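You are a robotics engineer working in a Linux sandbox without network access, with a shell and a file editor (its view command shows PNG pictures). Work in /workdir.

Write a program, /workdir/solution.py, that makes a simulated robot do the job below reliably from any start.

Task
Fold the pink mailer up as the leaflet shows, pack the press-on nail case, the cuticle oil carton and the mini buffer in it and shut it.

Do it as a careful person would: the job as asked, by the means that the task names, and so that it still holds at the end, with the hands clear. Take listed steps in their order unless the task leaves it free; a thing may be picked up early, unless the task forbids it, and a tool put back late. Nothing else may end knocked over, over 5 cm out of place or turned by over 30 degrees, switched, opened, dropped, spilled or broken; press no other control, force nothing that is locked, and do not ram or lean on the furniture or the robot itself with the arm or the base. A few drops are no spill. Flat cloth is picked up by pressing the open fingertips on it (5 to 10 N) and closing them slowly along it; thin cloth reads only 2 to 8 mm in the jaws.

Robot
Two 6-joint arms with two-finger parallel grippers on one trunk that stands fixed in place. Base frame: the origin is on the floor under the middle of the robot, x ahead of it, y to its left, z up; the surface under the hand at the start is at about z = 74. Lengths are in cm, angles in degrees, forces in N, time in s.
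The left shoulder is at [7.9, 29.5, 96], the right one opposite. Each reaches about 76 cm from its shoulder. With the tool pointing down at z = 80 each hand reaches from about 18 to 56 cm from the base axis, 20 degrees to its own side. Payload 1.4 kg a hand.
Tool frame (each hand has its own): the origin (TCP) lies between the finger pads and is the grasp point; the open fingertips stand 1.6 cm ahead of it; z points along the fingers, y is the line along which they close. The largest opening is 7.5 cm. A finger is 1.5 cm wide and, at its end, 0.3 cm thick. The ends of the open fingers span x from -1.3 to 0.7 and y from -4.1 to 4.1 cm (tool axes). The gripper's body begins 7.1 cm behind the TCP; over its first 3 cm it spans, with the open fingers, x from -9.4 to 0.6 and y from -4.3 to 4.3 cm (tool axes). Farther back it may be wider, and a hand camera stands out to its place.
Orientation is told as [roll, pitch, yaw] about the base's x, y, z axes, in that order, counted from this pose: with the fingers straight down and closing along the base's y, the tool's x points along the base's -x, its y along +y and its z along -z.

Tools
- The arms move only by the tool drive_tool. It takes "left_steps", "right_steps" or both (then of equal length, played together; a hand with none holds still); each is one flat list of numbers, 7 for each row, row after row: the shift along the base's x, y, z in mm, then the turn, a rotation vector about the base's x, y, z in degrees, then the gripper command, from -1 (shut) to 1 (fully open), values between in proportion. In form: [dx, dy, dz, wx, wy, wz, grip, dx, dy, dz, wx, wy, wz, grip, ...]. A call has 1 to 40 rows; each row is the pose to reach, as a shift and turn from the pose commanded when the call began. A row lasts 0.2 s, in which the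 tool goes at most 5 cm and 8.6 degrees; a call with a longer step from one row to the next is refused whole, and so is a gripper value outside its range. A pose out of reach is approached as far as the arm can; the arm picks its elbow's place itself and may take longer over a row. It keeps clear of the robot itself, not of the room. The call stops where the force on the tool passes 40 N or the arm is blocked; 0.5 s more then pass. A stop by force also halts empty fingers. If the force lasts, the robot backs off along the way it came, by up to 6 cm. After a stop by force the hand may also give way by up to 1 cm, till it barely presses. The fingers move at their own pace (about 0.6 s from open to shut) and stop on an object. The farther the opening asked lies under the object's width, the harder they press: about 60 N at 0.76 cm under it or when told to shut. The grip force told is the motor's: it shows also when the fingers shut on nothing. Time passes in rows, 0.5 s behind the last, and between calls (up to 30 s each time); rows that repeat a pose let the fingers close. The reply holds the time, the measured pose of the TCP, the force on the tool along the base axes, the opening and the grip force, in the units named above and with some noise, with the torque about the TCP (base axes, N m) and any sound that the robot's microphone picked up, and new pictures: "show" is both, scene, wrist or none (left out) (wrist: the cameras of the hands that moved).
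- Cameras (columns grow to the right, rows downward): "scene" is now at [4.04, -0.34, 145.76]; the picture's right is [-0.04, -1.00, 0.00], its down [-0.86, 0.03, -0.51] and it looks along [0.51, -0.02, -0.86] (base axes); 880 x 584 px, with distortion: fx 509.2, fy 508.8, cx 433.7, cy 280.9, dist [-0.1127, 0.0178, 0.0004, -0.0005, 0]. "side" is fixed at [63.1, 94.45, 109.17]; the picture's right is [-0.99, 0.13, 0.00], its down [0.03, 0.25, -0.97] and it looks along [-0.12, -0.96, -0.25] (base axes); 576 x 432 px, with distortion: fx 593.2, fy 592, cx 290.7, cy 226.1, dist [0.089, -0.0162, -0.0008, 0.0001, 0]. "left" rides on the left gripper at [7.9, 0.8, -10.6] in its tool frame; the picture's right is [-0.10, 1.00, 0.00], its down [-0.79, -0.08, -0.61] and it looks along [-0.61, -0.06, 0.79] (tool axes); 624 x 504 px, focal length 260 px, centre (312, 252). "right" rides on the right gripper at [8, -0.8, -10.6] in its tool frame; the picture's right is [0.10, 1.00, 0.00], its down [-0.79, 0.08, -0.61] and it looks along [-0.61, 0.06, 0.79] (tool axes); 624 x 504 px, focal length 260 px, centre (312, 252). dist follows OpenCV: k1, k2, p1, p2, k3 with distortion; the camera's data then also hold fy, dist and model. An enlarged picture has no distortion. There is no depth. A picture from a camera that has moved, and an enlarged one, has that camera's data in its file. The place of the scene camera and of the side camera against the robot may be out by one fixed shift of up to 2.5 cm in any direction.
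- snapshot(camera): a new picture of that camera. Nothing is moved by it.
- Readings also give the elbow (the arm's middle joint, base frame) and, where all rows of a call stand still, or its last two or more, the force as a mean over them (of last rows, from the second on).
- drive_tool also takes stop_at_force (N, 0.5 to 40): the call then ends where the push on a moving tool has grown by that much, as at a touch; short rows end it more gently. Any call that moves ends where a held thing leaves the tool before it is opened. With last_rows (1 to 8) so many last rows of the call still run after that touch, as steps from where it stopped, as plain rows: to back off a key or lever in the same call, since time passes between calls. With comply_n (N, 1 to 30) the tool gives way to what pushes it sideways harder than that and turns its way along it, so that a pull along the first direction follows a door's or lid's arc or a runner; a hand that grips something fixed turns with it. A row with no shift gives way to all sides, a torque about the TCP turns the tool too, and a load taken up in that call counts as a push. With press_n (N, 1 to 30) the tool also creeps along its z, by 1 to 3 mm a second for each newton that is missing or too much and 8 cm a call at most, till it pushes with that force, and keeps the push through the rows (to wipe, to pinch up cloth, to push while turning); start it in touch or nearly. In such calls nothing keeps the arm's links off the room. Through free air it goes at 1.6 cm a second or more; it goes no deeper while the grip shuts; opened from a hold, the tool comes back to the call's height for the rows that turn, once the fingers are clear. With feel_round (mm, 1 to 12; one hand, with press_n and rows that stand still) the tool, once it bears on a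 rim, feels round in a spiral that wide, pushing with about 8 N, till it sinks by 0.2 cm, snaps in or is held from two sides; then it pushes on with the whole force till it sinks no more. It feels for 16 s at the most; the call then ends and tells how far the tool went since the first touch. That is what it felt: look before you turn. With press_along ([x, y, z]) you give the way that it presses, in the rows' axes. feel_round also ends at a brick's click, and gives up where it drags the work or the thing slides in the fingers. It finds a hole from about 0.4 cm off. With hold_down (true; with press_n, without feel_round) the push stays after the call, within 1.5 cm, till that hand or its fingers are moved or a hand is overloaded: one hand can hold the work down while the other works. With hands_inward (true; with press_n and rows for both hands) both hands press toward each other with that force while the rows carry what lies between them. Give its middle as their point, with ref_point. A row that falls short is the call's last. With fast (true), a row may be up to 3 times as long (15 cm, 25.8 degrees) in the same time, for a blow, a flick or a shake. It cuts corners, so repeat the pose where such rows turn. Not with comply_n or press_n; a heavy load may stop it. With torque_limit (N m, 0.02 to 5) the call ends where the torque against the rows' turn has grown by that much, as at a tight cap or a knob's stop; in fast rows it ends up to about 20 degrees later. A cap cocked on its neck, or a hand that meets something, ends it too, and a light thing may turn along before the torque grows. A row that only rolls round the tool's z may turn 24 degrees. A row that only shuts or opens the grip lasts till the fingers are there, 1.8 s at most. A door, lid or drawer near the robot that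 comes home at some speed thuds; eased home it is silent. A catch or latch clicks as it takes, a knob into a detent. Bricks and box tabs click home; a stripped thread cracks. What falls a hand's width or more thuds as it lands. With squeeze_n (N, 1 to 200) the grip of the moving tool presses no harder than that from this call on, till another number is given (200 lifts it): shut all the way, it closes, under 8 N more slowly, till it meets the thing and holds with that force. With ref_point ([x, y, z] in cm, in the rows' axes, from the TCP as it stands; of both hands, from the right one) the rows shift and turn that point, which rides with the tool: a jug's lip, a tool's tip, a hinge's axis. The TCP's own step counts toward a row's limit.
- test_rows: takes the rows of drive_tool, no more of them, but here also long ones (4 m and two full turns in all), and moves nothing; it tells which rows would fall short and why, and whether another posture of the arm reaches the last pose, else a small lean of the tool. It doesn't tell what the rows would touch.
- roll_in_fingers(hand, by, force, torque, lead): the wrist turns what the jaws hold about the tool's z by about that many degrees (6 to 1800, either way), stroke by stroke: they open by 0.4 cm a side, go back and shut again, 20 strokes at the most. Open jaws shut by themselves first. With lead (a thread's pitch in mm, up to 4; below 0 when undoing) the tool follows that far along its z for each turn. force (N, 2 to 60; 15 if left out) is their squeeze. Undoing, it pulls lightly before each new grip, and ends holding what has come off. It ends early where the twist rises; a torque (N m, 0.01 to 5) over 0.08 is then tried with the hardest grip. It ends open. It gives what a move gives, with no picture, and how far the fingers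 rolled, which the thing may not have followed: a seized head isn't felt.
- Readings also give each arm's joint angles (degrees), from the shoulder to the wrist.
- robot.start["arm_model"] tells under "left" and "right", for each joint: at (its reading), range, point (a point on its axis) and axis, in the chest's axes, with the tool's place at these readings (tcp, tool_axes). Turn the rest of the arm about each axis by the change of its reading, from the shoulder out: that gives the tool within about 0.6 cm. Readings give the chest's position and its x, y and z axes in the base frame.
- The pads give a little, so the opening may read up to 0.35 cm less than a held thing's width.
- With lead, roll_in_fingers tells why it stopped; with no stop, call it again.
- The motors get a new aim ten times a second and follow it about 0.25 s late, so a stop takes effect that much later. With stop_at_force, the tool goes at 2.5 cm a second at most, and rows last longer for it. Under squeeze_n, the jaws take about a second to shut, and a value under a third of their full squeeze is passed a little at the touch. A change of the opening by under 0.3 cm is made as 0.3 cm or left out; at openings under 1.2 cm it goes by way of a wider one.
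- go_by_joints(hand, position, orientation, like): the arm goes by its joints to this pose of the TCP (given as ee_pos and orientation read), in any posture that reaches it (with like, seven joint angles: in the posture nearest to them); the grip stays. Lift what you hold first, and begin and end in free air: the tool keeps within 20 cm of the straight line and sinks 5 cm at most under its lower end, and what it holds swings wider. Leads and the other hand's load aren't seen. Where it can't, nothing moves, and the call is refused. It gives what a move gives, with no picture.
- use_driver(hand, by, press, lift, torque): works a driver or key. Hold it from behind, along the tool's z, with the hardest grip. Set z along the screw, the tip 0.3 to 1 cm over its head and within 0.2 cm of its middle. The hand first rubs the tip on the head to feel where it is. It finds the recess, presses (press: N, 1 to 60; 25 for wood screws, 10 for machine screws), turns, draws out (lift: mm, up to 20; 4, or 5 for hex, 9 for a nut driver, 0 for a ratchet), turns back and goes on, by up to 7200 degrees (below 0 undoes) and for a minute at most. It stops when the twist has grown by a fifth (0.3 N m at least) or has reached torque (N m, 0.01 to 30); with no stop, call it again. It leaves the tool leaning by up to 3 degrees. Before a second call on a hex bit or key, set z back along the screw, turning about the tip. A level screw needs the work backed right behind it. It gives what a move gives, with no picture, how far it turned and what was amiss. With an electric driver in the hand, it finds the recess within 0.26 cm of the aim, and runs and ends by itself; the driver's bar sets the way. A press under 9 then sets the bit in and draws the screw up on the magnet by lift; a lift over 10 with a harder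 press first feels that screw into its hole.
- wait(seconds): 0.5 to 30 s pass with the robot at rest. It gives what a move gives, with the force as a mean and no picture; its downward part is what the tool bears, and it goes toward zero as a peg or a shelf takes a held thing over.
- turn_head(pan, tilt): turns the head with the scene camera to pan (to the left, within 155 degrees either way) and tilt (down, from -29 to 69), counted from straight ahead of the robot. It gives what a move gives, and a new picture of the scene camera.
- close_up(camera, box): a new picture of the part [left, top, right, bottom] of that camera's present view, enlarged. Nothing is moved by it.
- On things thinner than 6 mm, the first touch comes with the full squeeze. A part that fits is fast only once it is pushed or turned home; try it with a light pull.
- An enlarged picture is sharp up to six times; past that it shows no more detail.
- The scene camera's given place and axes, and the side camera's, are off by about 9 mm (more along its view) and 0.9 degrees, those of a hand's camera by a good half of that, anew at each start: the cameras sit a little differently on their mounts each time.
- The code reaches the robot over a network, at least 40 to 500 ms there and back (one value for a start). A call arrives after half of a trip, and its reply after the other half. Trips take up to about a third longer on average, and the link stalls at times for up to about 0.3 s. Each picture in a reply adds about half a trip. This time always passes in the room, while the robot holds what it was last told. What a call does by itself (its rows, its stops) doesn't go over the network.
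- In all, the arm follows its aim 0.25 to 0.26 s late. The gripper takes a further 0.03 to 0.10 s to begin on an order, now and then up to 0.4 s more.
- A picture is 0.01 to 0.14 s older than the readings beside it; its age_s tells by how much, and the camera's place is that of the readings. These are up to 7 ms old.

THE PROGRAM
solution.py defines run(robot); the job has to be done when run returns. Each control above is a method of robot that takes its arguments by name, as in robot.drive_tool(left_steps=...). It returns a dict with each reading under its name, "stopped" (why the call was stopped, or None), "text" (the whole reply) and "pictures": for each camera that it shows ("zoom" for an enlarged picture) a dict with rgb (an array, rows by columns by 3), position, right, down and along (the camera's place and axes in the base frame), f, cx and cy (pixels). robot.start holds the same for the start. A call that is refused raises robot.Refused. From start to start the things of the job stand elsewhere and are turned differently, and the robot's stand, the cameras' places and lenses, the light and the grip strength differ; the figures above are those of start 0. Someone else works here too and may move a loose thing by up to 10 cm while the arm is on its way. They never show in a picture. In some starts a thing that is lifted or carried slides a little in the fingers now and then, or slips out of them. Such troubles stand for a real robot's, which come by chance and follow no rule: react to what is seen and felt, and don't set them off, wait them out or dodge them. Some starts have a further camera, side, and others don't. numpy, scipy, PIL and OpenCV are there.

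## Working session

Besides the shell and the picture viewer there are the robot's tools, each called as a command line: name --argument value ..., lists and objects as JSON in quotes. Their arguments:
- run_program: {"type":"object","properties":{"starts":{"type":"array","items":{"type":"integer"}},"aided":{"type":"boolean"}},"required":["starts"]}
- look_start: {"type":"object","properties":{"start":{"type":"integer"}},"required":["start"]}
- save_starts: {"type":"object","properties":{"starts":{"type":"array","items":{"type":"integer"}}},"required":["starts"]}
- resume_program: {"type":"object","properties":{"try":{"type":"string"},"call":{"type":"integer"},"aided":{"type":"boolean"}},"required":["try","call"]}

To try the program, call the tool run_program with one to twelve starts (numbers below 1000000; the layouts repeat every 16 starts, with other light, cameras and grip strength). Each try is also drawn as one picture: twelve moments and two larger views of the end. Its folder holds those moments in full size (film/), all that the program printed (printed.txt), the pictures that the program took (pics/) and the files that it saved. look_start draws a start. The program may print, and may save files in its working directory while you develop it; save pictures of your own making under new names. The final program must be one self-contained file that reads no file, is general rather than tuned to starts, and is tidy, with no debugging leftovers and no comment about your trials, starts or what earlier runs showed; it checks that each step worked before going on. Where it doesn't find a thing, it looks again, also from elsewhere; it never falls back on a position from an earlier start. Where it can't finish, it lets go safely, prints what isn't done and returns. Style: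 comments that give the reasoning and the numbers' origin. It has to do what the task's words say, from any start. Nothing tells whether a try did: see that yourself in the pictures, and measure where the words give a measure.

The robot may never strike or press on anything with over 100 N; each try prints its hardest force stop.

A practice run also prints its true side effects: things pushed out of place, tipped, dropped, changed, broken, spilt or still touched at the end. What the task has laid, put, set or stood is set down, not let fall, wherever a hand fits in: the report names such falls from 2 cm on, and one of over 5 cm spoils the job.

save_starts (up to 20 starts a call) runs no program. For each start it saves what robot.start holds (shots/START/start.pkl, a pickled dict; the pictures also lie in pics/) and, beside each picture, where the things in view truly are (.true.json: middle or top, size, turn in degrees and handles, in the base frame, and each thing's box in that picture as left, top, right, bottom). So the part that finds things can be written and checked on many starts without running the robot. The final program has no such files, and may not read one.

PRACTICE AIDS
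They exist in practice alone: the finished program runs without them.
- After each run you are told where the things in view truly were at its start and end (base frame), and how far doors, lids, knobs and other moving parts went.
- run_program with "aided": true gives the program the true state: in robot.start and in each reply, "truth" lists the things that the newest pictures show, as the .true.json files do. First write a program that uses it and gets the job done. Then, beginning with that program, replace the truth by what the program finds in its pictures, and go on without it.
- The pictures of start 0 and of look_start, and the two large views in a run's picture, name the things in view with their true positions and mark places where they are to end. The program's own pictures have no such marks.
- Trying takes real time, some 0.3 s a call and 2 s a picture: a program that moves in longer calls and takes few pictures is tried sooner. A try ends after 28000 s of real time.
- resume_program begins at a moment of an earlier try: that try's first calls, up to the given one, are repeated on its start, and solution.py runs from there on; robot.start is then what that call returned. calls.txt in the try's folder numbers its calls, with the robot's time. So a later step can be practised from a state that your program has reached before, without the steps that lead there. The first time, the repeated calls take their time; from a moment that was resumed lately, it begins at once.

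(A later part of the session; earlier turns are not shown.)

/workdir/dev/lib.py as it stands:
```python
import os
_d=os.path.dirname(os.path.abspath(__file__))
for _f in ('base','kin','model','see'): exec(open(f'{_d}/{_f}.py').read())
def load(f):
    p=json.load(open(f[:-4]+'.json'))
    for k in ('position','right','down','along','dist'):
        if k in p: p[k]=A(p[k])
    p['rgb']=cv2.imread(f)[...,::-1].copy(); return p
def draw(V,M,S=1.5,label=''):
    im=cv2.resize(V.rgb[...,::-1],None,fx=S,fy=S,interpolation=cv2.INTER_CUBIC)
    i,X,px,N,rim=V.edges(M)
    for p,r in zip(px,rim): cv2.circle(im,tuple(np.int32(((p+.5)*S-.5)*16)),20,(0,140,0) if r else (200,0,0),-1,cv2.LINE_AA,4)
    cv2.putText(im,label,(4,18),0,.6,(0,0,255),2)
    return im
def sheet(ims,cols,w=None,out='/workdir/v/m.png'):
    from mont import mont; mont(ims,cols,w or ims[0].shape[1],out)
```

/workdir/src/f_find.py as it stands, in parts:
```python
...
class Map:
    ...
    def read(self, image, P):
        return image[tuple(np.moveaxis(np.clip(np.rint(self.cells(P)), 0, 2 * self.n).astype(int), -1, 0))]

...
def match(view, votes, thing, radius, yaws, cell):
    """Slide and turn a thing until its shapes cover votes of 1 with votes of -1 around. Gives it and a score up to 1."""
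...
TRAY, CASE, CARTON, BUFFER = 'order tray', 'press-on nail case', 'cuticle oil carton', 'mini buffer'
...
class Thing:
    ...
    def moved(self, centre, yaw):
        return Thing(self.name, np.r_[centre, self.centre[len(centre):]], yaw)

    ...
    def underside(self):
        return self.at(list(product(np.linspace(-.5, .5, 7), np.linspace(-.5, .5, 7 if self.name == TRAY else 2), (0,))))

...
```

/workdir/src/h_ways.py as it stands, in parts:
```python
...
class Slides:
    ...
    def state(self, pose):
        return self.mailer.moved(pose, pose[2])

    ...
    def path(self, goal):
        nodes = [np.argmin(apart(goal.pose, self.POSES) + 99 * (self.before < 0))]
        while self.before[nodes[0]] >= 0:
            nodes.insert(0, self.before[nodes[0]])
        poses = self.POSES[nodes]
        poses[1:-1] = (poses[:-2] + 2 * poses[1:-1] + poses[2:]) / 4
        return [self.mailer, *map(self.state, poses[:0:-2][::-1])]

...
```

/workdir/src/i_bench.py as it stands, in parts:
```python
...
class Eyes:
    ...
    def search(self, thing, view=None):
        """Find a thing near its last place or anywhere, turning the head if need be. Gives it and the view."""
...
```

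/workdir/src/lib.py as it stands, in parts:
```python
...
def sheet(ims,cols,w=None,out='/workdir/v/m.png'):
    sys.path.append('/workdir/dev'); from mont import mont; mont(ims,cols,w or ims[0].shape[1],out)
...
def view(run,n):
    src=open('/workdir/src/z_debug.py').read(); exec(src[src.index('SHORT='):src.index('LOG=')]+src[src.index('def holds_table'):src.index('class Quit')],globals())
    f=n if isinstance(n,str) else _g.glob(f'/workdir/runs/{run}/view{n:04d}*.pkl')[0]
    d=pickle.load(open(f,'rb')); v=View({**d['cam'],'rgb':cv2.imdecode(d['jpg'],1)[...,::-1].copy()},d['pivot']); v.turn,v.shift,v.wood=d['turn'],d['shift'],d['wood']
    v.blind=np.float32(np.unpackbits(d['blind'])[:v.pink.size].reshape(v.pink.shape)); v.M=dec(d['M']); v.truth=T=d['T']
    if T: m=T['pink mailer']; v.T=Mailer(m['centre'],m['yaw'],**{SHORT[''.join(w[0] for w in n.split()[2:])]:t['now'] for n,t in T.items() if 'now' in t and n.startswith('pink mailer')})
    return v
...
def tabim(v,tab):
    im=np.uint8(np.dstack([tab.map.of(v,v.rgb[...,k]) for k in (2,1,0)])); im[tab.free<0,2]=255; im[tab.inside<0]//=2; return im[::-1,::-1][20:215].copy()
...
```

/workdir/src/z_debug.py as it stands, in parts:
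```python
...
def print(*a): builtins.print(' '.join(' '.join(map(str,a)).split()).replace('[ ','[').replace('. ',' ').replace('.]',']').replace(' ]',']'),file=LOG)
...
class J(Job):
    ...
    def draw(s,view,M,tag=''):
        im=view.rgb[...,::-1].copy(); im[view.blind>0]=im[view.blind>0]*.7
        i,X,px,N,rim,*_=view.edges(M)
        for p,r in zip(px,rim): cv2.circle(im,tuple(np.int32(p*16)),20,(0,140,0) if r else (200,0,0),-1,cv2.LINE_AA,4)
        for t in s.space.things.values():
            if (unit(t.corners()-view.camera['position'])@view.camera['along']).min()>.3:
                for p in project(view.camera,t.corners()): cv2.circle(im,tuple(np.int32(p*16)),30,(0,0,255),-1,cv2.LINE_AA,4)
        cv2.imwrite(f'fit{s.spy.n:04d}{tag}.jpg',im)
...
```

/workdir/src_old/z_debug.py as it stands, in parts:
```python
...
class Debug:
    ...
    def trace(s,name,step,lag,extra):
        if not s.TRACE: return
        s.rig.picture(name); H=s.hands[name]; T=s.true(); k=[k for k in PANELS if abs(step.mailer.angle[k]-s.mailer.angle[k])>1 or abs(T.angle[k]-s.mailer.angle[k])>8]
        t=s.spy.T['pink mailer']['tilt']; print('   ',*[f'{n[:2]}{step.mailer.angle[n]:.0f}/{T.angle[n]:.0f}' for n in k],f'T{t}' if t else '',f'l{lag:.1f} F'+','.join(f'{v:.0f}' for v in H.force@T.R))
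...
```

View /workdir/v/m.png

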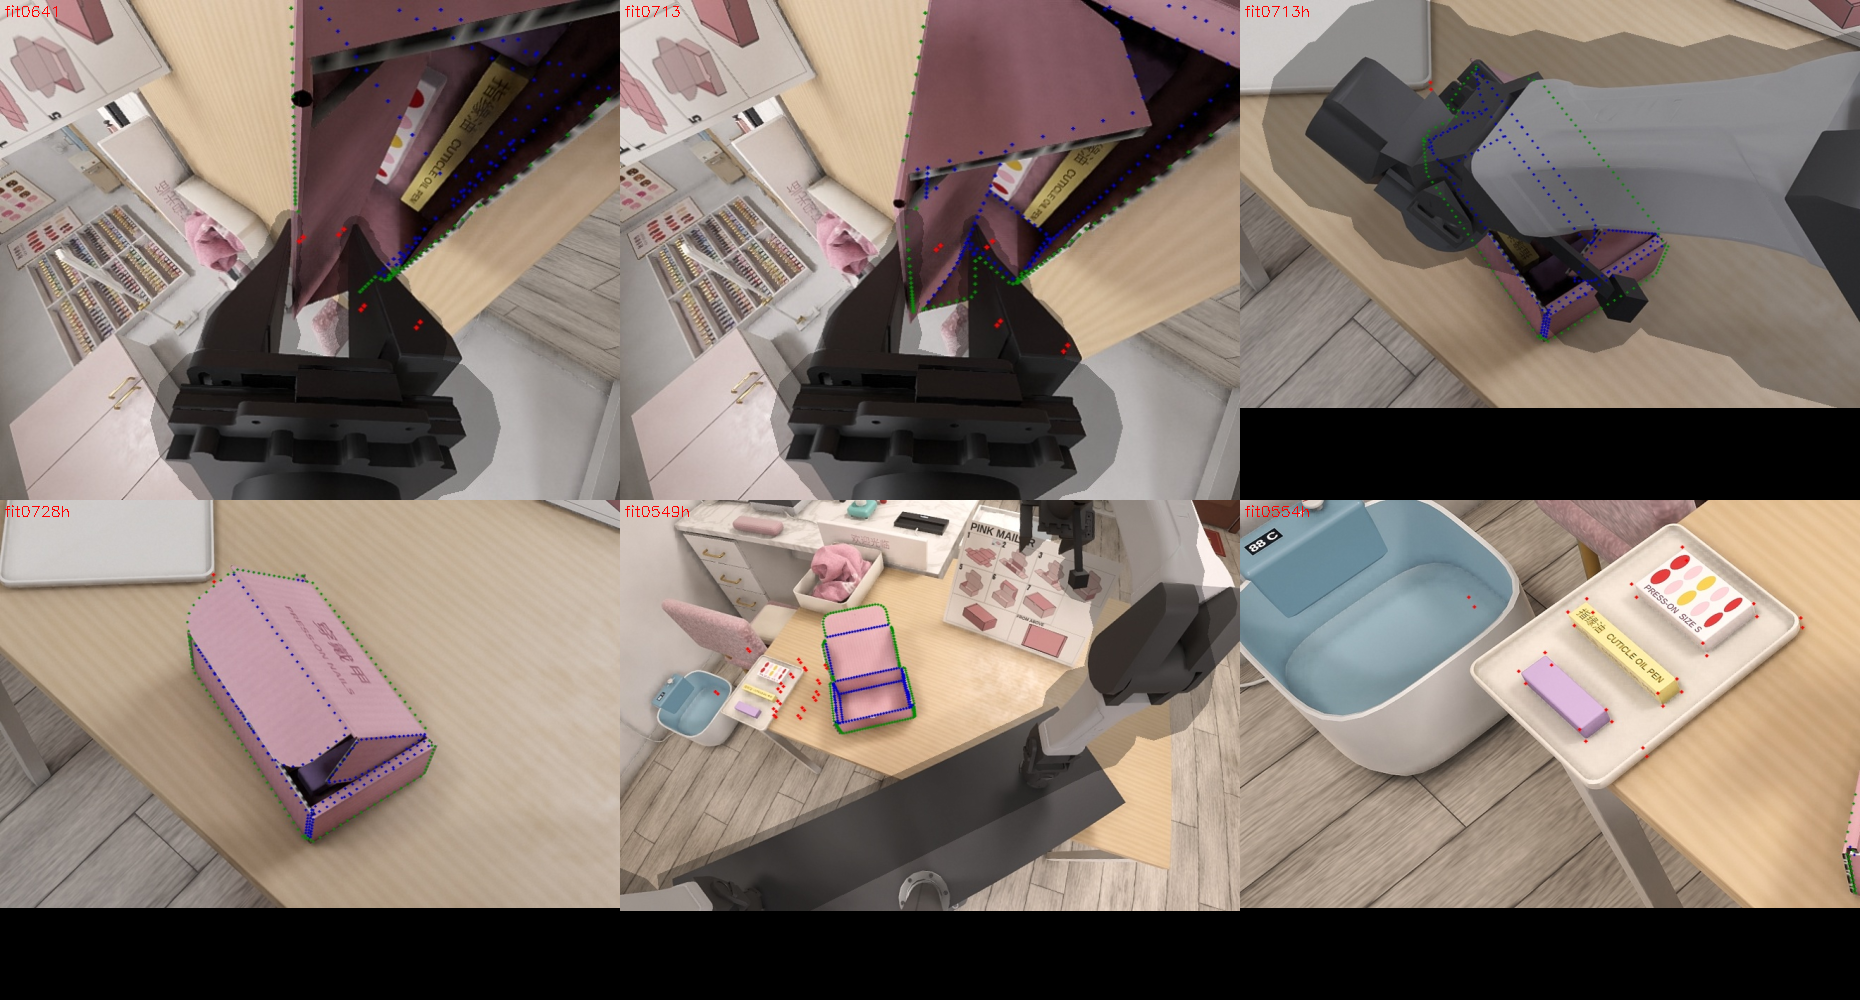

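```bash
cd /workdir/src; ./tt2 140_start95 538 548 | cut -c1-120; cat > t.py <<'E'
from gd import *
j=state('140_start95',532); v=view('140_start95','/workdir/runs/140_start95/view0533h.pkl')
tab=j.space.table; tray=j.space.things[TRAY]
print(j.mailer.pose,tray.centre,tray.yaw,j.tray_home.centre)
j2=state('140_start95',554); t2=j2.space.things[TRAY]; print(t2.centre,t2.yaw)
X=tray.moved(t2.centre,tray.yaw).underside(); print(tab.map.read(tab.inside,X).reshape(7,7))
im=tabim(v,tab)
import glob
v0=view('140_start95',sorted(glob.glob('/workdir/runs/140_start95/view*h.pkl'))[0])
sheet([cv2.resize(im,None,fx=3,fy=3),draw(v,v.M),draw(v0,v0.M) if v0.M else v0.rgb[...,::-1].copy()],3,620)
E
python3 t.py
```

```text
539 l [-25.7 8.7 6.1] [-0.1 0.1 0.3] [0 -0 -0] F[-0 0 3] o0.0
541 l [-25.8 8.6 1.2] [-0 0.2 0.3] [1 -0 0] F[1 1 2] o0.0
542 l [-25.7 8.3 0.2] [-0.1 0.5 0.2] [1 -0 0] p[0 0 -6] F[1 -1 11] o0.0
543 l [-25.7 8.2 0.1] [-0.1 0.6 0.4] [1 -0 0] p[0 0 -10] F[1 -2 15] o0.0
544 l [-36.7 11.4 0.1] [2.2 -0.2 0.4] [-0 -3 -2] p[-6 2 -10] F[4 -6 10] o0.0
545 l [-36.9 11.2 3.4] [0.1 0.2 0.7] [0 -1 0] F[1 -1 -3] o0.0
546 l [-50.2 -11.3 37.2] [0 0.1 0.2] [1 0 -0] F[-2 4 4] o7.47
[  40.27   -6.2  -100.8 ] [53.56 11.08 74.  ] 50.0 [53.57 11.16 74.  ]
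[61.24 21.32 74.  ] 135.0
[[12.5 12.5 13.2 12.2  8.6  5.1  1.9]
 [10.  10.  10.4 10.7  8.6  4.7  1.6]
 [ 6.9  7.6  7.6  7.8  7.9  4.7  1.2]
 [ 4.4  4.7  5.1  5.4  5.2  4.4  0.8]
 [ 1.6  2.3  2.3  2.9  2.7  2.9  0.5]
 [-0.9 -0.6 -0.2  0.  -0.1  0.4  0.2]
 [-3.4 -3.  -3.1 -2.4 -2.6 -2.4 -2.3]]
```

View /workdir/v/m.png

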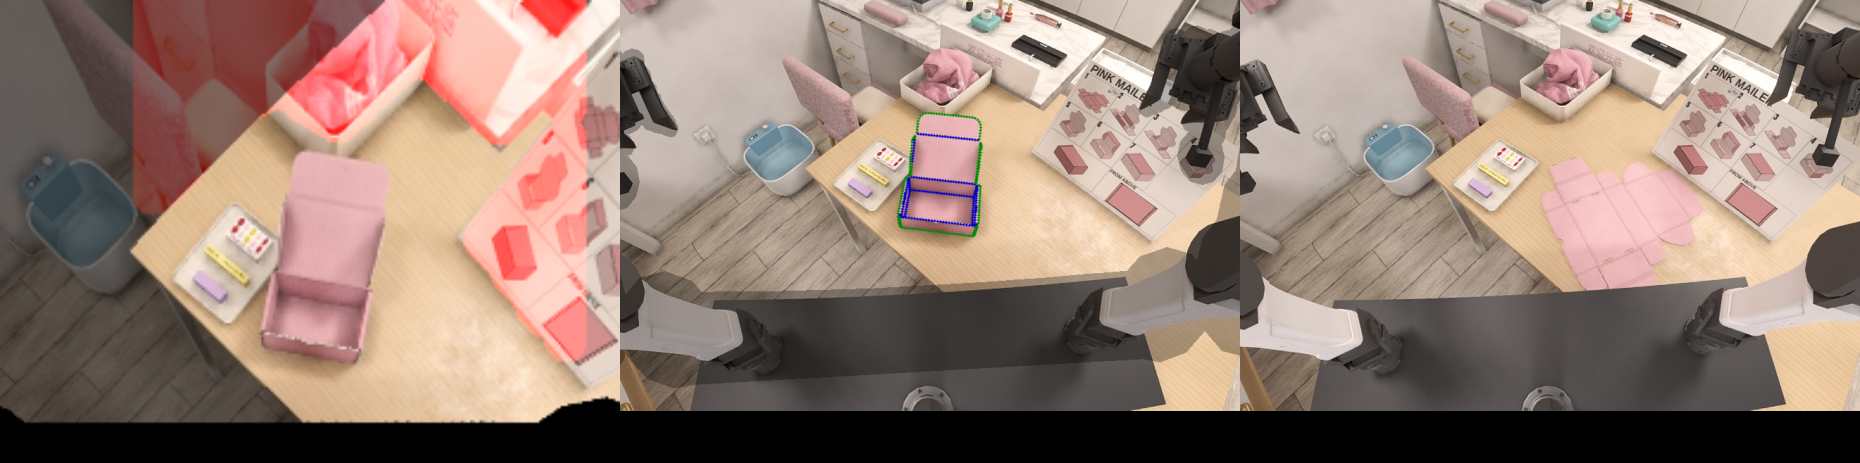

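```bash
cd /workdir/src; cat > t3.py <<'E'
import glob,re,os
for d in sorted(glob.glob('/workdir/runs/1[34][0479]_start*')):
    L=open(d+'/log.txt').read().splitlines(); T={}
    for l in open(d+'/trace.txt'): T[int(l.split()[0])]=l
    for i,l in enumerate(L):
        m=re.match(r'\s*\d+-(\d+) follow lid (7\d|6\d)/(\d+) tuck \d+/(\d+)',l)
        if m:
            n=int(m[1]); ms=re.search(r'measure \w (\S+) lid~(\S+)',L[i-1]); out=[]
            for k in range(n+1,n+6):
                if k in T:
                    t=re.search(r'tip\[\S+ (\S+) (\S+)\].*F\[\S+ (\S+) (\S+)\].* o(\S+)',T[k]); out.append(f'{t[1]},{t[2]},o{float(t[5]):.1f},F{t[4]}')
            nxt=[x for x in L[i+1:i+5] if 'stock' in x]
            print(os.path.basename(d)[:3]+'_'+d.split('start')[1],ms and ms[2],m[2]+'/'+m[3],m[4],' | '.join(out[:4]),re.search(r'lid~(\S+)',nxt[0])[1] if nxt else '')
E
python3 t3.py; grep -n "^def astride" -A27 h_ways.py | tail -22; grep -n "HEM\b.*=\|HEM_JAWS.*=" h_ways.py; grep -n "'tuck'\|'lid'" d_model.py | head
```

```text
130_32 None 72/75 133 -3.1,7.4,o4.5,F1 | -3.4,8.1,o4.4,F0 | -3.3,7.8,o4.4,F2 | -2.8,7.1,o2.0,F8 90/91
130_34 None 72/71 130 -3.5,7.6,o4.5,F1 | -3.5,8.5,o4.5,F1 | -3.5,8.1,o4.5,F5 | -3.5,6.6,o2.0,F12 91/91
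130_35 None 71/71 131 -3.6,7.9,o3.9,F2 | -3.7,8.4,o3.9,F0 | -3.6,8,o3.9,F2 | -3.6,6.7,o1.5,F13 92/91
130_38 None 72/73 131 -3,7.3,o4.8,F2 | -2.9,9.2,o4.9,F6 | -3,8.5,o4.8,F2 | -3,6.9,o2.3,F15 92/91
130_39 None 72/72 129 -3.4,7.9,o4.4,F1 | -3.4,8.7,o4.4,F1 | -3.4,8.1,o4.4,F4 | -3.2,6.6,o1.9,F14 92/91
130_42 None 72/73 131 -3.1,7.2,o4.8,F0 | -3.3,8.4,o5.1,F2 | -3.1,7.7,o5.0,F4 | -2.5,7,o2.4,F9 92/91
130_44 None 71/72 133 -3.1,7.4,o4.5,F-0 | -3.3,8.2,o4.5,F2 | -3.2,7.9,o4.5,F1 | -3,6.9,o2.0,F8 91/91
130_45 None 72/73 135 -3.5,7.7,o4.6,F1 | -3.2,9.9,o4.8,F9 | -3.6,8.1,o4.5,F4 | -3.5,6.9,o2.0,F14 91/91
130_47 None 72/74 135 -3.3,8.1,o4.1,F-2 | -3,9.6,o4.3,F6 | -3.4,8.1,o4.1,F2 | -3.7,7,o1.6,F15 92/91
134_49 None 71/70 131 -3.6,8,o3.8,F1 | -3.7,8.5,o4.1,F1 | -3.6,8.2,o4.1,F5 | -3.6,6.7,o1.6,F12 86/91
134_51 None 72/71 131 -3.2,7.8,o4.4,F2 | -3.6,8.3,o4.3,F1 | -3.5,8,o4.3,F3 | -3.4,6.7,o1.9,F11 92/91
134_52 None 72/70 133 -2.8,7.8,o4.8,F1 | -3.1,9.1,o4.8,F3 | -3.1,7.6,o4.8,F6 | -2.4,6.6,o2.3,F10 91/91
134_53 None 72/72 127 -4,7.8,o3.8,F-0 | -4,8.2,o3.7,F-2 | -4,7.7,o3.7,F4 | -3.4,6.7,o1.3,F9 93/91
134_56 None 72/73 132 -3.3,7.9,o4.4,F1 | -3.4,9,o4.5,F4 | -3.4,8.4,o4.3,F5 | -3.4,6.9,o1.9,F15 92/91
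134_57 None 71/70 131 -3.4,7.7,o4.3,F0 | -3.3,8.6,o4.7,F1 | -3.2,8.1,o4.6,F5 | -2.9,6.7,o2.0,F10 92/91
134_58 None 72/74 133 -3.1,7.4,o5.0,F1 | -3.4,8.8,o5.0,F2 | -3.2,8.1,o5.0,F6 | -2.7,7.2,o2.6,F9 92/91
134_59 None 71/72 130 -3.1,7.7,o4.2,F0 | -3.2,8.1,o4.2,F1 | -3,7.7,o4.2,F2 | -3.2,7,o1.7,F9 91/91
134_62 None 71/70 132 -3.1,7.4,o4.7,F1 | -3.2,8.7,o5.1,F4 | -3.2,8.1,o5.0,F5 | -3.2,6.9,o2.4,F15 92/91
134_63 None 72/70 129 -3,7.2,o4.8,F2 | -3.2,7.9,o4.8,F1 | -3.1,7.6,o4.8,F2 | -2.6,6.5,o2.3,F15 92/91
137_64 None 72/74 132 -3,7.7,o4.8,F1 | -3.4,8.6,o4.8,F2 | -3.3,8,o4.7,F3 | -2.7,7.1,o2.3,F9 91/91
137_66 None 72/73 134 -3.2,7.6,o4.8,F0 | -2.9,9.6,o5.1,F8 | -3.1,7.7,o5.0,F4 | -3.2,6.9,o2.5,F17 92/91
137_68 None 71/71 134 -3.2,8,o4.4,F2 | -3.5,8.6,o4.3,F1 | -3.4,8.3,o4.3,F2 | -3.3,6.8,o1.9,F13 93/91
137_71 None 72/75 134 -3.3,8,o4.2,F1 | -3.5,9,o4.4,F3 | -3.4,8.3,o4.3,F5 | -3.4,7.1,o1.8,F17 92/91
137_72 None 72/73 131 -3.1,7.8,o4.6,F2 | -3.4,8.6,o4.6,F2 | -3.3,8,o4.5,F3 | -3.4,6.9,o2.1,F15 93/91
137_73 None 71/70 131 -3.2,7.6,o4.6,F1 | -3,9.1,o4.8,F4 | -2.9,8.2,o4.7,F4 | -3,6.7,o2.3,F16 92/91
137_74 None 72/73 132 -3.1,7.7,o4.6,F2 | -3.3,8.6,o4.6,F2 | -3.2,8.1,o4.5,F1 | -3.1,7.1,o2.1,F9 90/91
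137_75 None 72/74 130 -3.1,7.3,o4.9,F1 | -3.3,8.4,o4.9,F2 | -3,7.8,o4.8,F1 | -2.5,7.1,o2.4,F8 90/91
137_76 None 71/71 137 -2.9,7.2,o5.4,F1 | -3,8.7,o5.4,F3 | -3,8.1,o5.3,F6 | -2.2,7,o2.8,F10 92/91
137_77 None 71/70 133 -3.4,7.3,o4.6,F0 | -3.5,8.7,o4.6,F4 | -3.4,8,o4.6,F2 | -3.3,6.7,o2.1,F14 92/91
137_79 None 71/71 133 -3.3,7.8,o4.3,F2 | -3.4,9.3,o4.5,F5 | -3.5,8.6,o4.3,F5 | -3.5,7,o1.9,F16 92/91
139_77 None 72/72 133 -2.7,7.4,o5.3,F2 | -3.1,8.4,o5.3,F2 | -2.8,7.8,o5.3,F6 | -2.3,6.9,o2.9,F11 91/91
140_80 None 71/71 138 -2.8,7.3,o5.1,F1 | -3.2,8.4,o5.1,F2 | -3.1,7.8,o5.1,F2 | -2.3,7.1,o2.7,F9 89/91
140_81 None 71/71 130 -3.6,7.8,o3.9,F0 | -3.7,8.4,o3.9,F0 | -3.6,8,o3.9,F4 | -3.6,6.8,o1.4,F16 91/91
140_83 None 72/69 128 -3.3,8,o4.5,F0 | -3.5,8.6,o4.5,F1 | -3.5,8.2,o4.5,F5 | -3.5,6.5,o2.0,F9 92/91
140_84 None 71/72 131 -3,7.9,o4.7,F1 | -3.2,9.1,o4.7,F5 | -3.2,8,o4.6,F5 | -3.1,7,o2.2,F17 92/91
140_85 None 72/74 127 -3.2,7.8,o4.6,F-1 | -3.5,8.1,o4.5,F3 | -3.7,7.7,o4.5,F4 | -3.1,6.9,o2.1,F10 92/91
140_86 None 71/71 131 -2.9,7.8,o4.7,F2 | -3.1,9.1,o4.8,F4 | -3.1,8.2,o4.7,F5 | -3.1,6.9,o2.2,F12 93/91
140_90 None 72/72 130 -3,7.7,o5.0,F1 | -3.4,8.6,o5.0,F0 | -3,7.9,o4.9,F6 | -2.6,7,o2.6,F9 92/91
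140_92 None 72/72 139 -3.1,7.1,o5.7,F1 | -2.7,9.4,o5.8,F8 | -3,8.7,o5.6,F5 | -2.1,7,o3.2,F10 90/91
140_93 None 71/68 136 -3.2,7.9,o4.5,F2 | -2.9,9.9,o4.7,F10 | -3.6,8.5,o4.7,F6 | -3.7,7.3,o2.1,F13 45/42
140_94 None 72/72 131 -3.4,7.9,o4.5,F2 | -3.5,8.9,o4.5,F2 | -3.3,8.4,o4.4,F4 | -3.4,6.8,o2.0,F14 92/91
140_95 None 72/70 132 -3.4,7.7,o4.2,F0 | -3.7,8.5,o4.1,F1 | -3.7,7.9,o4.1,F2 | -3.5,6.5,o1.8,F12 92/91
269-    Q = rot(np.cross(face, out), steep)
270-    R, tip = Q @ state.frame('lid')[0] @ turn, state.on('lid', spot, -CARD / 2 - gap) - depth * out
271-    return Step(tip - fingertip(R, jaws, -Q @ face), R, jaws, push[1] * face - push[0] * out, state)
272-
273-
274-def lay_over(mailer, name, turn, spot):
275-    """Open jaws slide over the lid's rim and lay a flap over."""
276-    for depth, gap, jaws, angle in ((-4.8, 1.8, 5.4, 0), (-2.3, 1.8, 5.4, 0), (1, 1.8, 5.4, 110), (1.7, 0.4, 3.8, 121), (HEM, 0.2, HEM_JAWS, 136)):
277-        yield astride(mailer.but(**{name: max(angle, mailer.angle[name])}), name, turn, spot, jaws, depth, gap, push=(5 * (depth > 0), 0))
278-
279-
280-def refold(name):
281-    """A wing is squeezed nearly flat. It springs up between the fingers, which only clear it wide open and with one of them on the lid."""
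282-    def steps(mailer, turn, spot):
283-        yield from lay_over(mailer, name, turn, spot)
284-        yield astride(mailer.but(**{name: bend_for(92)}), name, turn, spot, 1.5, HEM)
285-        for depth in (2.7, -3.3):
286-            yield astride(mailer.but(**{name: 92}), name, turn, spot, WIDE, depth, -0.7)
287-    return Way(steps, in_plane(PANELS[name][2], SLANTS + (-60, 60)), [(PANELS[name][1][0], v) for v in (18, 19.3)], (name, 'lid', 'tuck'))
288-
289-
290-def tuck_in(depth=HEM):
6:HEM, HEM_JAWS = 3.3, 3.4  # how far the fingertips reach over a fold of the lid, and the opening that then holds its flap at 140 degrees
20:              'lid': ('back', (0, 12.2), (0, 1), box(-8.73, 8.73, 12.2, 23.6)),
21:              'tuck': ('lid', (0, 23.6), (0, 1), tuck)}
24:                                              ('wing', 'lid', 8.73, wing), ('outer', 'base', 9.82, box(9.82, 16.12, -5.9, 5.9)),
```

```bash
cd /workdir/src; cat g_plan.py
```

```text
# ---------------------------------------------------------------- planning

ROOMY = 2.5                                      # more clearance than this is no better
CHEST = vec(-50, -50, 78.5), vec(17.1, 50, 86.4)  # the plate under the arms, and the centimetre round it that the robot guards
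TRUNK = vec(-50, -7, 0), vec(8.5, 7, 80)          # the column under it
PARKED = {name: fk(name, vec(-25, 0, 75, 68, 90, 0)) for name in HANDS}  # high at the sides, out of the head's view
# A hand is steered by its fingertips, so a gap counts for more there than at the wrist. They may touch what they work on.
WORTH = np.r_[np.interp(BALLS[:, 2], (-8, 1.6), (1, 3)), np.ones(9)]
BULK = np.flatnonzero(np.r_[(BALLS[:, 3] > 1) | (BALLS[:, 2] > 1), np.ones(9)])  # the balls that can meet the other arm
AT_WORK = np.r_[np.where(BALLS[:, 2] > -3, 9, 0), np.zeros(9)]
PINCHING = np.where(np.arange(len(WORTH)) < FINGER_BALLS, 9, 0)


def ball_gaps(X, r, Y, s):
    """The least gap between each set of balls X[i] and the balls Y."""
    squares = dot(X, X)[..., None] + dot(Y, Y) - 2 * X @ Y.T
    return (np.sqrt(np.maximum(squares, 0)) - s - r[:, None]).min((-1, -2))


def worry(room):
    """The cost of a clearance. Added up, these costs keep one narrow place from excusing another."""
    return 3 * np.exp(-np.clip(room, -9, 9) / 1.5)


def brace(steps):
    """A hand that presses the mailer down also pushes against half of the other's level push, or it would be dragged along."""
    return -0.5 * np.reshape([step.push + 0 * step.p for step in steps[2:]], (-1, 3)).mean(0) * (1, 1, 0)


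class Space:
    """Where an arm may be: inside its limits, and clear of robot, table, mailer and whatever else stands there."""

    def __init__(self):
        self.table, self.things, self.loads, self.cramped = None, {}, {}, []
        self.bias = {name: np.zeros(6) for name in HANDS}

    def commanded(self, hand, P, R, push):
        """The joint angles that the robot is asked for. It is these that it keeps in range and clear of itself."""
        q = ik(hand, P, R)[0] - self.bias[hand]
        return q + give(hand, q, push + 0 * P)

    def bulk(self, hand, P, R, jaws, push):
        X, r, _ = body(hand, *fk(hand, self.commanded(hand, P, R, push)), jaws)
        return np.float32(X[:, BULK]), np.float32(r[BULK])

    def reach(self, hand, P, R, push=ZERO):
        """The room to the joints' limits, 5 degrees to the centimetre."""
        room = (ik(hand, P, R, self.bias[hand])[1] - 3) / 5
        if push.any():
            q = self.commanded(hand, P, R, 1.2 * push)
            room = np.minimum(room, np.minimum(q - RANGES[:, 0], RANGES[:, 1] - q).min(-1) / 5 + 1.5)
        return room

    def gap(self, X, mailer, way=None):
        """How far points are from the table, the mailer and the low things. Panels that lie flat are part of the table."""
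        gaps = {name: mailer.gap(name, X) for name in PANELS if mailer.outline(name)[:, 2].max() > TABLE + 0.7}
        gaps.update({name: thing.gap(X) for name, thing in self.things.items()}, table=X[..., 2] - TABLE)
        return np.min([gap + (way.allowance(name) if way else 0) for name, gap in gaps.items()], 0)

    def room(self, hand, P, R, jaws, mailer, way=None, other=None):
        """The clearance of poses in cm. A hand that only passes by is less well steered, but needs no joint travel in reserve."""
        (X, r, _), reach = body(hand, P, R, jaws), self.reach(hand, P, R)
        near, far = self.gap(X, mailer, way), np.minimum(box_gap(X, *CHEST), self.table.gap(X))
        room = np.minimum(np.minimum((near - r) * (WORTH if way else 1), far - r).min(-1), reach if way else 3 * reach + 0.9)
        if hand in self.loads:
            room = np.minimum(room, 1.5 * self.gap(P[:, None] + self.loads[hand] @ np.swapaxes(R, -1, -2), mailer).min(-1))
        return room if other is None else np.minimum(room, ball_gaps(X, r, *other) - 1)

    def rate(self, hand, steps, way, other=None):
        """The least clearance along the steps for each of the choices that they hold."""
        room = np.minimum(np.min([self.reach(hand, step.p, step.R, step.push) for step in steps], 0), ROOMY)
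        for step in steps:
            i = np.flatnonzero(room > -0.5)
            room[i] = np.minimum(room[i], self.room(hand, step.p[i], step.R[i], step.jaws, step.mailer, way, other))
            if step.push.any():
                X, r = self.bulk(hand, step.p[i], step.R[i], step.jaws, (1.2 * step.push + 0 * step.p)[i])
                room[i] = np.minimum(room[i], (box_gap(X, *CHEST) - r).min(-1) - 0.3)
        return room

    def route(self, hand, start, goal, jaws, mailer, other):
        """Poses that lead from one pose to another through free air, and their least clearance."""
        def lifted(pose, rise, back):
            p, R = pose
            return [(p + rise * k * (UP * (1 - back) - R[:, 2] * back), R) for k in (.25, .5, .75, 1)]
        lifts = [(0, 0), (4, 0), (4, 1), (9, 0), (9, 1)]
        vias = list(product((0, 6, 13, 22), (0, 0.35, 0.75), (0, 22)))
        parked, best = ik(hand, *PARKED[hand])[0], None
        for first, last, (rise, inward, swing) in sorted(product(lifts, lifts, vias), key=lambda c: c[0][0] + c[1][0] + c[2] @ vec(1, 25, 0.5)):
            up, down = lifted(start, *first), lifted(goal, *last)[::-1]
            a, b = ik(hand, *up[-1])[0], ik(hand, *down[0])[0]
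            p, R = fk(hand, (a + b) / 2 * (1 - inward) + parked * inward + swing * np.eye(6)[0])
            via, k = ik(hand, p + rise * UP, R)[0], np.linspace(0, 1, 4 + 3 * int(np.abs(b - a).max() / 7 + rise / 2 + 10 * inward))[:, None]
            # The way is checked at three times as many poses as are driven to, or a finger might skip through card.
            across = list(zip(*fk(hand, a + (b - a) * k + 4 * k * (1 - k) * (via - (a + b) / 2))))
            P, R = map(np.array, zip(start, *up, *across, *down, goal))
            room = self.room(hand, P, R, jaws, mailer, None, other)
            # The ends are as close to things as the work needs; from there the clearance has to grow.
            wanted = np.min([np.full(len(P), 2.0)] + [room[i] + 0.3 * norm(P - P[i]) for i in (0, -1)], 0)
            lack = (wanted - room).max() + max(0.0, min(room[0], 0) - room.min())
            if best is None or lack < best[0] - 0.1:
                best = lack, [*up, *across[::3], *down, goal], room.min() - min(room[0], 0)
            if best[0] < 0.25:
                break
        return best[1:]


def turns(out, leans, tilts, twists):
    """Tool axes in the mailer's frame, and a cost: leaning toward out and along the crease, closing along out."""
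    out = vec(*out, 0)
    lean, tilt, twist = vec(list(product(leans, tilts, twists))).T
    along = np.cross(UP, out)
    R = spin(np.outer(lean, along)) @ spin(np.outer(tilt, out)) @ spin(np.outer(twist, UP)) @ axes(-UP, along)
    return R, np.abs(lean - leans[0]) / 80 + np.abs(tilt) / 80 + np.abs(wrap(twist, 180)) / 200


def leaning(leans, headings=8, rolls=12):
    """Tool axes that lean by these angles in every direction and are rolled every way, and their leans."""
    lean, heading, roll = vec([c for c in product(leans, np.arange(headings) * 360 / headings, np.arange(rolls) * 360 / rolls)
                               if c[0] or not c[1]]).T
    return spin(arm_plane(heading)[0] * lean[:, None]) @ spin(np.outer(roll, UP)) @ axes(-UP, vec(1, 0, 0)), lean


class Way:
    """A piece of work and the ways to do it. steps(mailer, turn, spot) gives its poses, for one choice or for many.

    held_for is the number of steps that need the other hand's hold, and after is a way that the same hand takes first.
    """

    def __init__(self, steps, turned, spots, touching=(), pinched=None, cost=0.0, held_for=None, after=None):
        self.steps, self.touching, self.pinched, self.held_for, self.after = steps, touching, pinched, held_for, after
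        self.turn, self.cost = np.repeat(turned[0], len(spots), 0), np.add.outer(turned[1], cost + np.zeros(len(spots))).ravel()
        self.spot = np.tile(vec(spots), (len(turned[0]), 1))

    def allowance(self, name):
        return PINCHING if name == self.pinched else AT_WORK * (name in self.touching)


class Plan:
    """One way, the hand that takes it, and the other hand's hold."""

    def __init__(self, way, i, hand, hold, room, score):
        self.way, self.i, self.hand, self.hold, self.room, self.score = way, i, hand, hold, room, score

    def steps(self, mailer):
        return list(self.way.steps(mailer, self.way.turn[self.i], self.way.spot[self.i]))


def alone(space, mailer, way, hand, other=None, like=None):
    """The best way for one hand beside the balls of the other arm, with the tool turned much like a given one."""
    steps = list(way.steps(mailer, way.turn, way.spot))
    room = space.rate(hand, steps, way, other)
    score = -worry(room) - way.cost - (0 if like is None else norm(rotvec(steps[0].R @ like.T)) / 60)
    i = np.argmax(np.where(room > 0, score, room - 99))
    return Plan(way, i, hand, None, room[i], score[i])


def hold_options(space, mailer, holds, hand, states, held):
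    """The holds that have room in all these states of the mailer, cheapest first: cost, room, way, number, pose, jaws and push."""
    options = []
    for hold in holds:
        if hold.after and alone(space, mailer, hold.after, hand).room < 0.5:
            continue
        first, second, *_, last = hold.steps(mailer, hold.turn, hold.spot)
        room = space.rate(hand, [first, second] + [last._replace(mailer=state) for state in states], hold)
        cost = hold.cost + worry(room) - 0.8 * (np.arange(len(room)) == held.i if held and held.way is hold and held.hand == hand else 0)
        options += [(cost[j], room[j], hold, j, last.p[j], last.R[j], last.jaws, last.push) for j in np.flatnonzero(room > -0.5)]
    return sorted(options, key=lambda option: option[0])[:400]


def choose(space, mailer, ways, holds, held=None):
    """The best pair of a way to work and a hold for the other hand. held is a hold that a hand has already."""
    best = None

    def beats(cost):
        return -cost > (best.score + 0.03 if best else -99)
    for way, hand in product(ways, HANDS):
        steps = list(way.steps(mailer, way.turn, way.spot))
        room = space.rate(hand, steps, way)
        cost, steps = way.cost + worry(room), steps[:way.held_for]
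        order = [i for i in np.argsort(cost) if room[i] > -0.5 and beats(cost[i])]
        # The cheapest choices are much alike, and may all be in the holder's way.
        order = order[:15] + order[15:215:1 + len(order[15:215]) // 45]
        if order and not holds:
            best = Plan(way, order[0], hand, None, room[order[0]], -cost[order[0]])
        options = order and hold_options(space, mailer, holds, OTHER[hand], [steps[k].mailer for k in (0, len(steps) // 2, -1)], held)
        if not options:
            continue
        costs, rooms, kinds, numbers, P, R, jaws, pushes = map(np.array, zip(*options))
        # The arms have to stay apart both as they are and as they are commanded.
        holder = [space.bulk(OTHER[hand], P, R, jaws, led * (pushes + brace(steps) * (pushes[:, 2:] < -15))) for led in (0, 1)]
        for i in order:
            j = np.flatnonzero(beats(costs + cost[i] + worry(4)))
            if len(j):
                *poses, push = map(np.array, zip(*[(step.p[i], step.R[i], step.jaws, (step.push + 0 * step.p)[i]) for step in steps]))
                gaps = np.min([ball_gaps(Y[j], r, space.bulk(hand, *poses, led * push)[0].reshape(-1, 3), np.tile(r, len(steps))) - 1.2 - 0.8 * led
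                               for led, (Y, r) in enumerate(holder)], 0)
                total = cost[i] + costs[j] + worry(np.minimum(gaps - 1, 4))
                k = np.argmin(total)
                if beats(total[k]):
                    hold = Plan(kinds[j[k]], numbers[j[k]], OTHER[hand], None, rooms[j[k]], 0)
                    best = Plan(way, i, hand, hold, min(room[i], hold.room, gaps[k]), -total[k])
    return best
```

```bash
cd /workdir/src; grep -h ">> 62 \|>> 69 " ../runs/140_start91/log.txt | cut -c1-700; grep -h "stopped in row" ../runs/1[234]*/log.txt | grep ">>" | sed -E 's/>> [0-9]+ stopped in row [0-9]+ \((left|right) hand\)//; s/[0-9.]+/N/g' | sort | uniq -c | cut -c1-420; ./lg 140_start90 3 18 | cut -c1-200; ./tt2 140_start90 3 14 | cut -c1-120; grep -n "def sweep" -A38 j_fold.py; grep -n "^def sweep_over" -A42 h_ways.py
```

```text
>> 62 stopped in row 5 (right hand): the force on the tool passed its limit at 40 N (the readings are from after the stop); the commanded pose is now the me
>> 69 left hand out of reach, approached as far as the arm can: row 5 (row 5: the arm is stretched; short by 0.9 cm and 1.0 degrees)
      1 : the arm was blocked (arm near the robot's body); the commanded pose is now the measured one
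      3 : the force on the tool passed its limit at N N (the readings are from after the stop); the commanded pose is now the m
      7 : the force on the tool passed its limit at N N (the readings are from after the stop); the commanded pose is now the me
      1 : the force on the tool passed its limit at N N (the readings are from after the stop); the commanded pose is now the mea
     44 : the held thing left the tool; the commanded pose is now the measured one
3 stock {x=25.9 y=-19.2 yaw=-151}
== 3 bend the wings 9s
3 SLIDE [26.9 -17.3 -150.3] [31 -12 -140] [-5 -3] 7.5
5 look l 2.9 
>> 9 stopped in row 9 (left hand): the force on the tool passed its limit at 40 N (the readings are from after the stop); the commanded pose is now th
Trying to bend the wings: the left hand stopped: stopped in row 9 (left hand): the force on the tool passed its limit at 40 N (the readings are from a
18 stock wingR~0/0 wingL~0/0 {x=28.1 y=-13.3 yaw=-148}
== 18 bend the wings 254s
18 SLIDE [27.8 -14.2 -147.6] [31 -18 -140] [-5 3] 7.5
4 l [-4.1 -3.3 4.3] [-0.9 0.3 0] [1 2 0] F[-0 -10 0] o7.5
6 l [-5.5 -2.9 1.3] [0.4 -0.1 -0] [-1 -1 -0] F[-1 -13 1] o7.5
7 l [-5.4 -3 0.6] [0.4 -0 -0.3] [-0 -1 -1] p[0 0 -6] F[-1 1 10] o7.5
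8 l [-5.2 -3.1 0.1] [0.2 0.1 0.2] [0 -1 -0] p[0 0 -19] F[-1 -6 17] o7.47
9 l [-11.2 -8.1 0.3] [0 0 0] [0 -0 -0] F[-1 -2 1] o7.5
10 l [-11.2 -8.1 0.3] [-0 -0 -0] [0 -0 -0] F[-1 -2 1] o7.5
11 l [-11.2 -8.1 0.3] [-0 0 -0] [0 -0 -0] F[-2 -3 1] o7.5
12 l [-11.2 -8.1 0.3] [-0 -0 -0] [0 -0 0] F[-1 -4 2] o7.5
13 l [-11.2 -8.1 0.3] [-0 -0 -0] [0 -0 0] F[-2 -4 1] o7.5
14 l [-10.5 -8.2 6.3] [-0.2 0.6 1] [2 -0 -0] F[-1 0 -5] o7.5
67:    def sweep(self, name, ways, holds, most=4.5):
68-        """Gives the angle to which the panel was bent."""
69-        if AFTER_ROCKING in holds:
70-            plan, steps = self.get_under(ways, holds)
71-        else:
72-            plan = self.prepare(ways, holds)
73-            self.look(plan.hand, **{name: 5})
74-            steps = self.beside_edge(plan)
75-        rig, hand, holding = self.rig, plan.hand, plan.hold.steps(self.mailer)[-1].push
76-        rig.go(OTHER[hand], push=holding + brace(steps))
77-        rig.move(hand, steps[2:3], stride=0.35, rest=2)
78-        reached = rig.follow(hand, steps[2:], most=most, finger=self.mailer.crease(name)[1])
79-        self.bent(reached, name)
80-        # Back the way it came, until the panel has stopped following.
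81-        back = [Step(step.p, step.R) for step in steps[-2:1:-1] if self.mailer.angle[name] - 20 < step.mailer.angle[name] <= reached.angle[name]]
82-        rig.move(hand, back)
83-        rig.go(hand, self.hands[hand].aim[0] + 3 * self.mailer.across(name)[0] + 2 * UP)
84-        rig.go(OTHER[hand], push=-17 * UP)
85-        # Near its end the front wall presses its ears backward against the side flaps.
86-        ears = dict.fromkeys(sorted(carried_by(name) - {name}), 11)
87-        self.mailer = self.mailer.but(**{ear: min(self.mailer.angle[ear], np.interp(reached.angle[name], (140, 160), (0, -36))) for ear in ears})
88-        self.measure(hand, **{name: 26}, **ears)
89-        return reached.angle[name]
90-
91-    def back_wall(self):
92-        plan = self.prepare(Z_FOLDS, [BY_BACK])
93-        rig, hand = self.rig, plan.hand
94-        self.look(hand, wingR=6)
95-        steps = self.grip(plan, 'wingR')
96-        rig.go(OTHER[hand], push=-21 * UP + brace(steps))
97-        reached = rig.follow(hand, steps, pace=1.6, most=6)
98-        self.bent(reached, 'back', 'lid')
99-        (Q, t), (held, at) = self.mailer.frame('wingR'), steps[-1].mailer.frame('wingR')
100-        p, R = t + Q @ held.T @ (steps[-1].p - at), Q @ held.T @ steps[-1].R
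101-        back = [step._replace(push=ZERO) for step in steps[::-1] if self.mailer.angle['back'] < step.mailer.angle['back'] < reached.angle['back']]
102-        rig.move(hand, back + [Step(p, R)], stride=1.5)
103-        rig.go(hand, jaws=3.5)
104-        rig.go(hand, p - 6 * R[:, 2])
105-        rig.go(OTHER[hand], push=-17 * UP)
76:def sweep_over(name, bend, length, rest, cost=0.0, rocked=False):
77-    """The outer finger goes under a raised panel, leaning, and comes upright as it pushes the panel round its level crease.
78-
79-    Upright, it keeps its height however the load makes the soft wrist lag.
80-    """
81-    def steps(mailer, turn, spot):
82-        rest, (crease, out, up) = mailer.angle[name], mailer.crease(name)
83-        jaws, deepest, mailer = (WIDE, 2.4, mailer.but(**{name: ROCK + 1})) if rocked else (SWEEP_JAWS, 1.8, mailer)
84-        width = dot(mailer.on(name, spot) - crease, mailer.across(name)[0])[..., None]
85-
86-        def turned(angle):
87-            return rot(np.cross(up, out), np.interp(angle, (35, 80), (27, 0))) @ mailer.R @ turn
88-        R = turned(rest)
89-        bite = np.clip((mailer.on(name, spot)[..., 2:] - TABLE - 0.3 - corner_drop(R)[..., 2:]) / -R[..., 2:, 2], 0, deepest)
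90-        p, down = bearing(mailer, name, spot, R, bite, jaws), 4 * (bite < deepest)
91-        yield Step(p + 2 * out + 4 * UP, R, jaws, ZERO, mailer)
92-        yield Step(p + 2 * out, R, jaws, -down * UP, mailer)
93-        # A low edge stays on the finger by friction, which takes a push toward the crease.
94-        stick = np.interp(rest, (22, 35), (6, 0))
95-        yield Step(p + 0.1 * UP, R, jaws, -stick * out * (not rocked), mailer)
96-        for angle in [a for a in (25, 45, 65, 85, 110, 132, 152) if mailer.angle[name] + 7 < a < bend - 10] + [bend]:
97-            state, depth = mailer.but(**{name: angle}), np.interp(angle, (45, 85), (2, 1.3))
98-            along, face = state.across(name)
99-            # The push is that for a soft crease: too much would send the finger up and over the edge.
100-            push = 0.7 * face * crease_torque(length, angle, rest) / (width - depth * (angle > 80)) - along * np.interp(angle, (35, 80), (stick, 0))
101-            opening = np.interp(angle, (17, 65), (jaws, SWEEP_JAWS))
102-            yield Step(bearing(state, name, spot, turned(angle), depth, opening), turned(angle), opening, push, state)
103-    # Under a low edge there is no room for a slanting fingertip.
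104-    tilts, twists = ((0, -15, 15), (0, 180)) if rest < 20 else ((0, -18, 18, -32, 32), (0, 180, 20, -20, 160, 200))
105-    return Way(steps, turns(PANELS[name][2], (6, 15, -3), tilts, twists), EDGE[name], ('table', name), cost=cost)
106-
107-
108-def roll_over(side):
109-    """The inner finger carries a side flap up and over; the outer one comes down behind the outer wall and backs it."""
110-    outer, top, inner = creases = wall_creases(side)
111-
112-    def poses(mailer, turn, spot):
113-        out, rest = mailer.crease(outer)[1], vec([mailer.angle[name] for name in creases])
114-        # It ends off the middle, so that the finger's heel is clear of the walls.
115-        aside, sprung = 2 * turn[..., 1, :1] * (0, 1), rest[1] + rest[2] > 85
116-
117-        def turned(lean):
118-            return rot(np.cross(UP, out), lean) @ mailer.R @ turn
```

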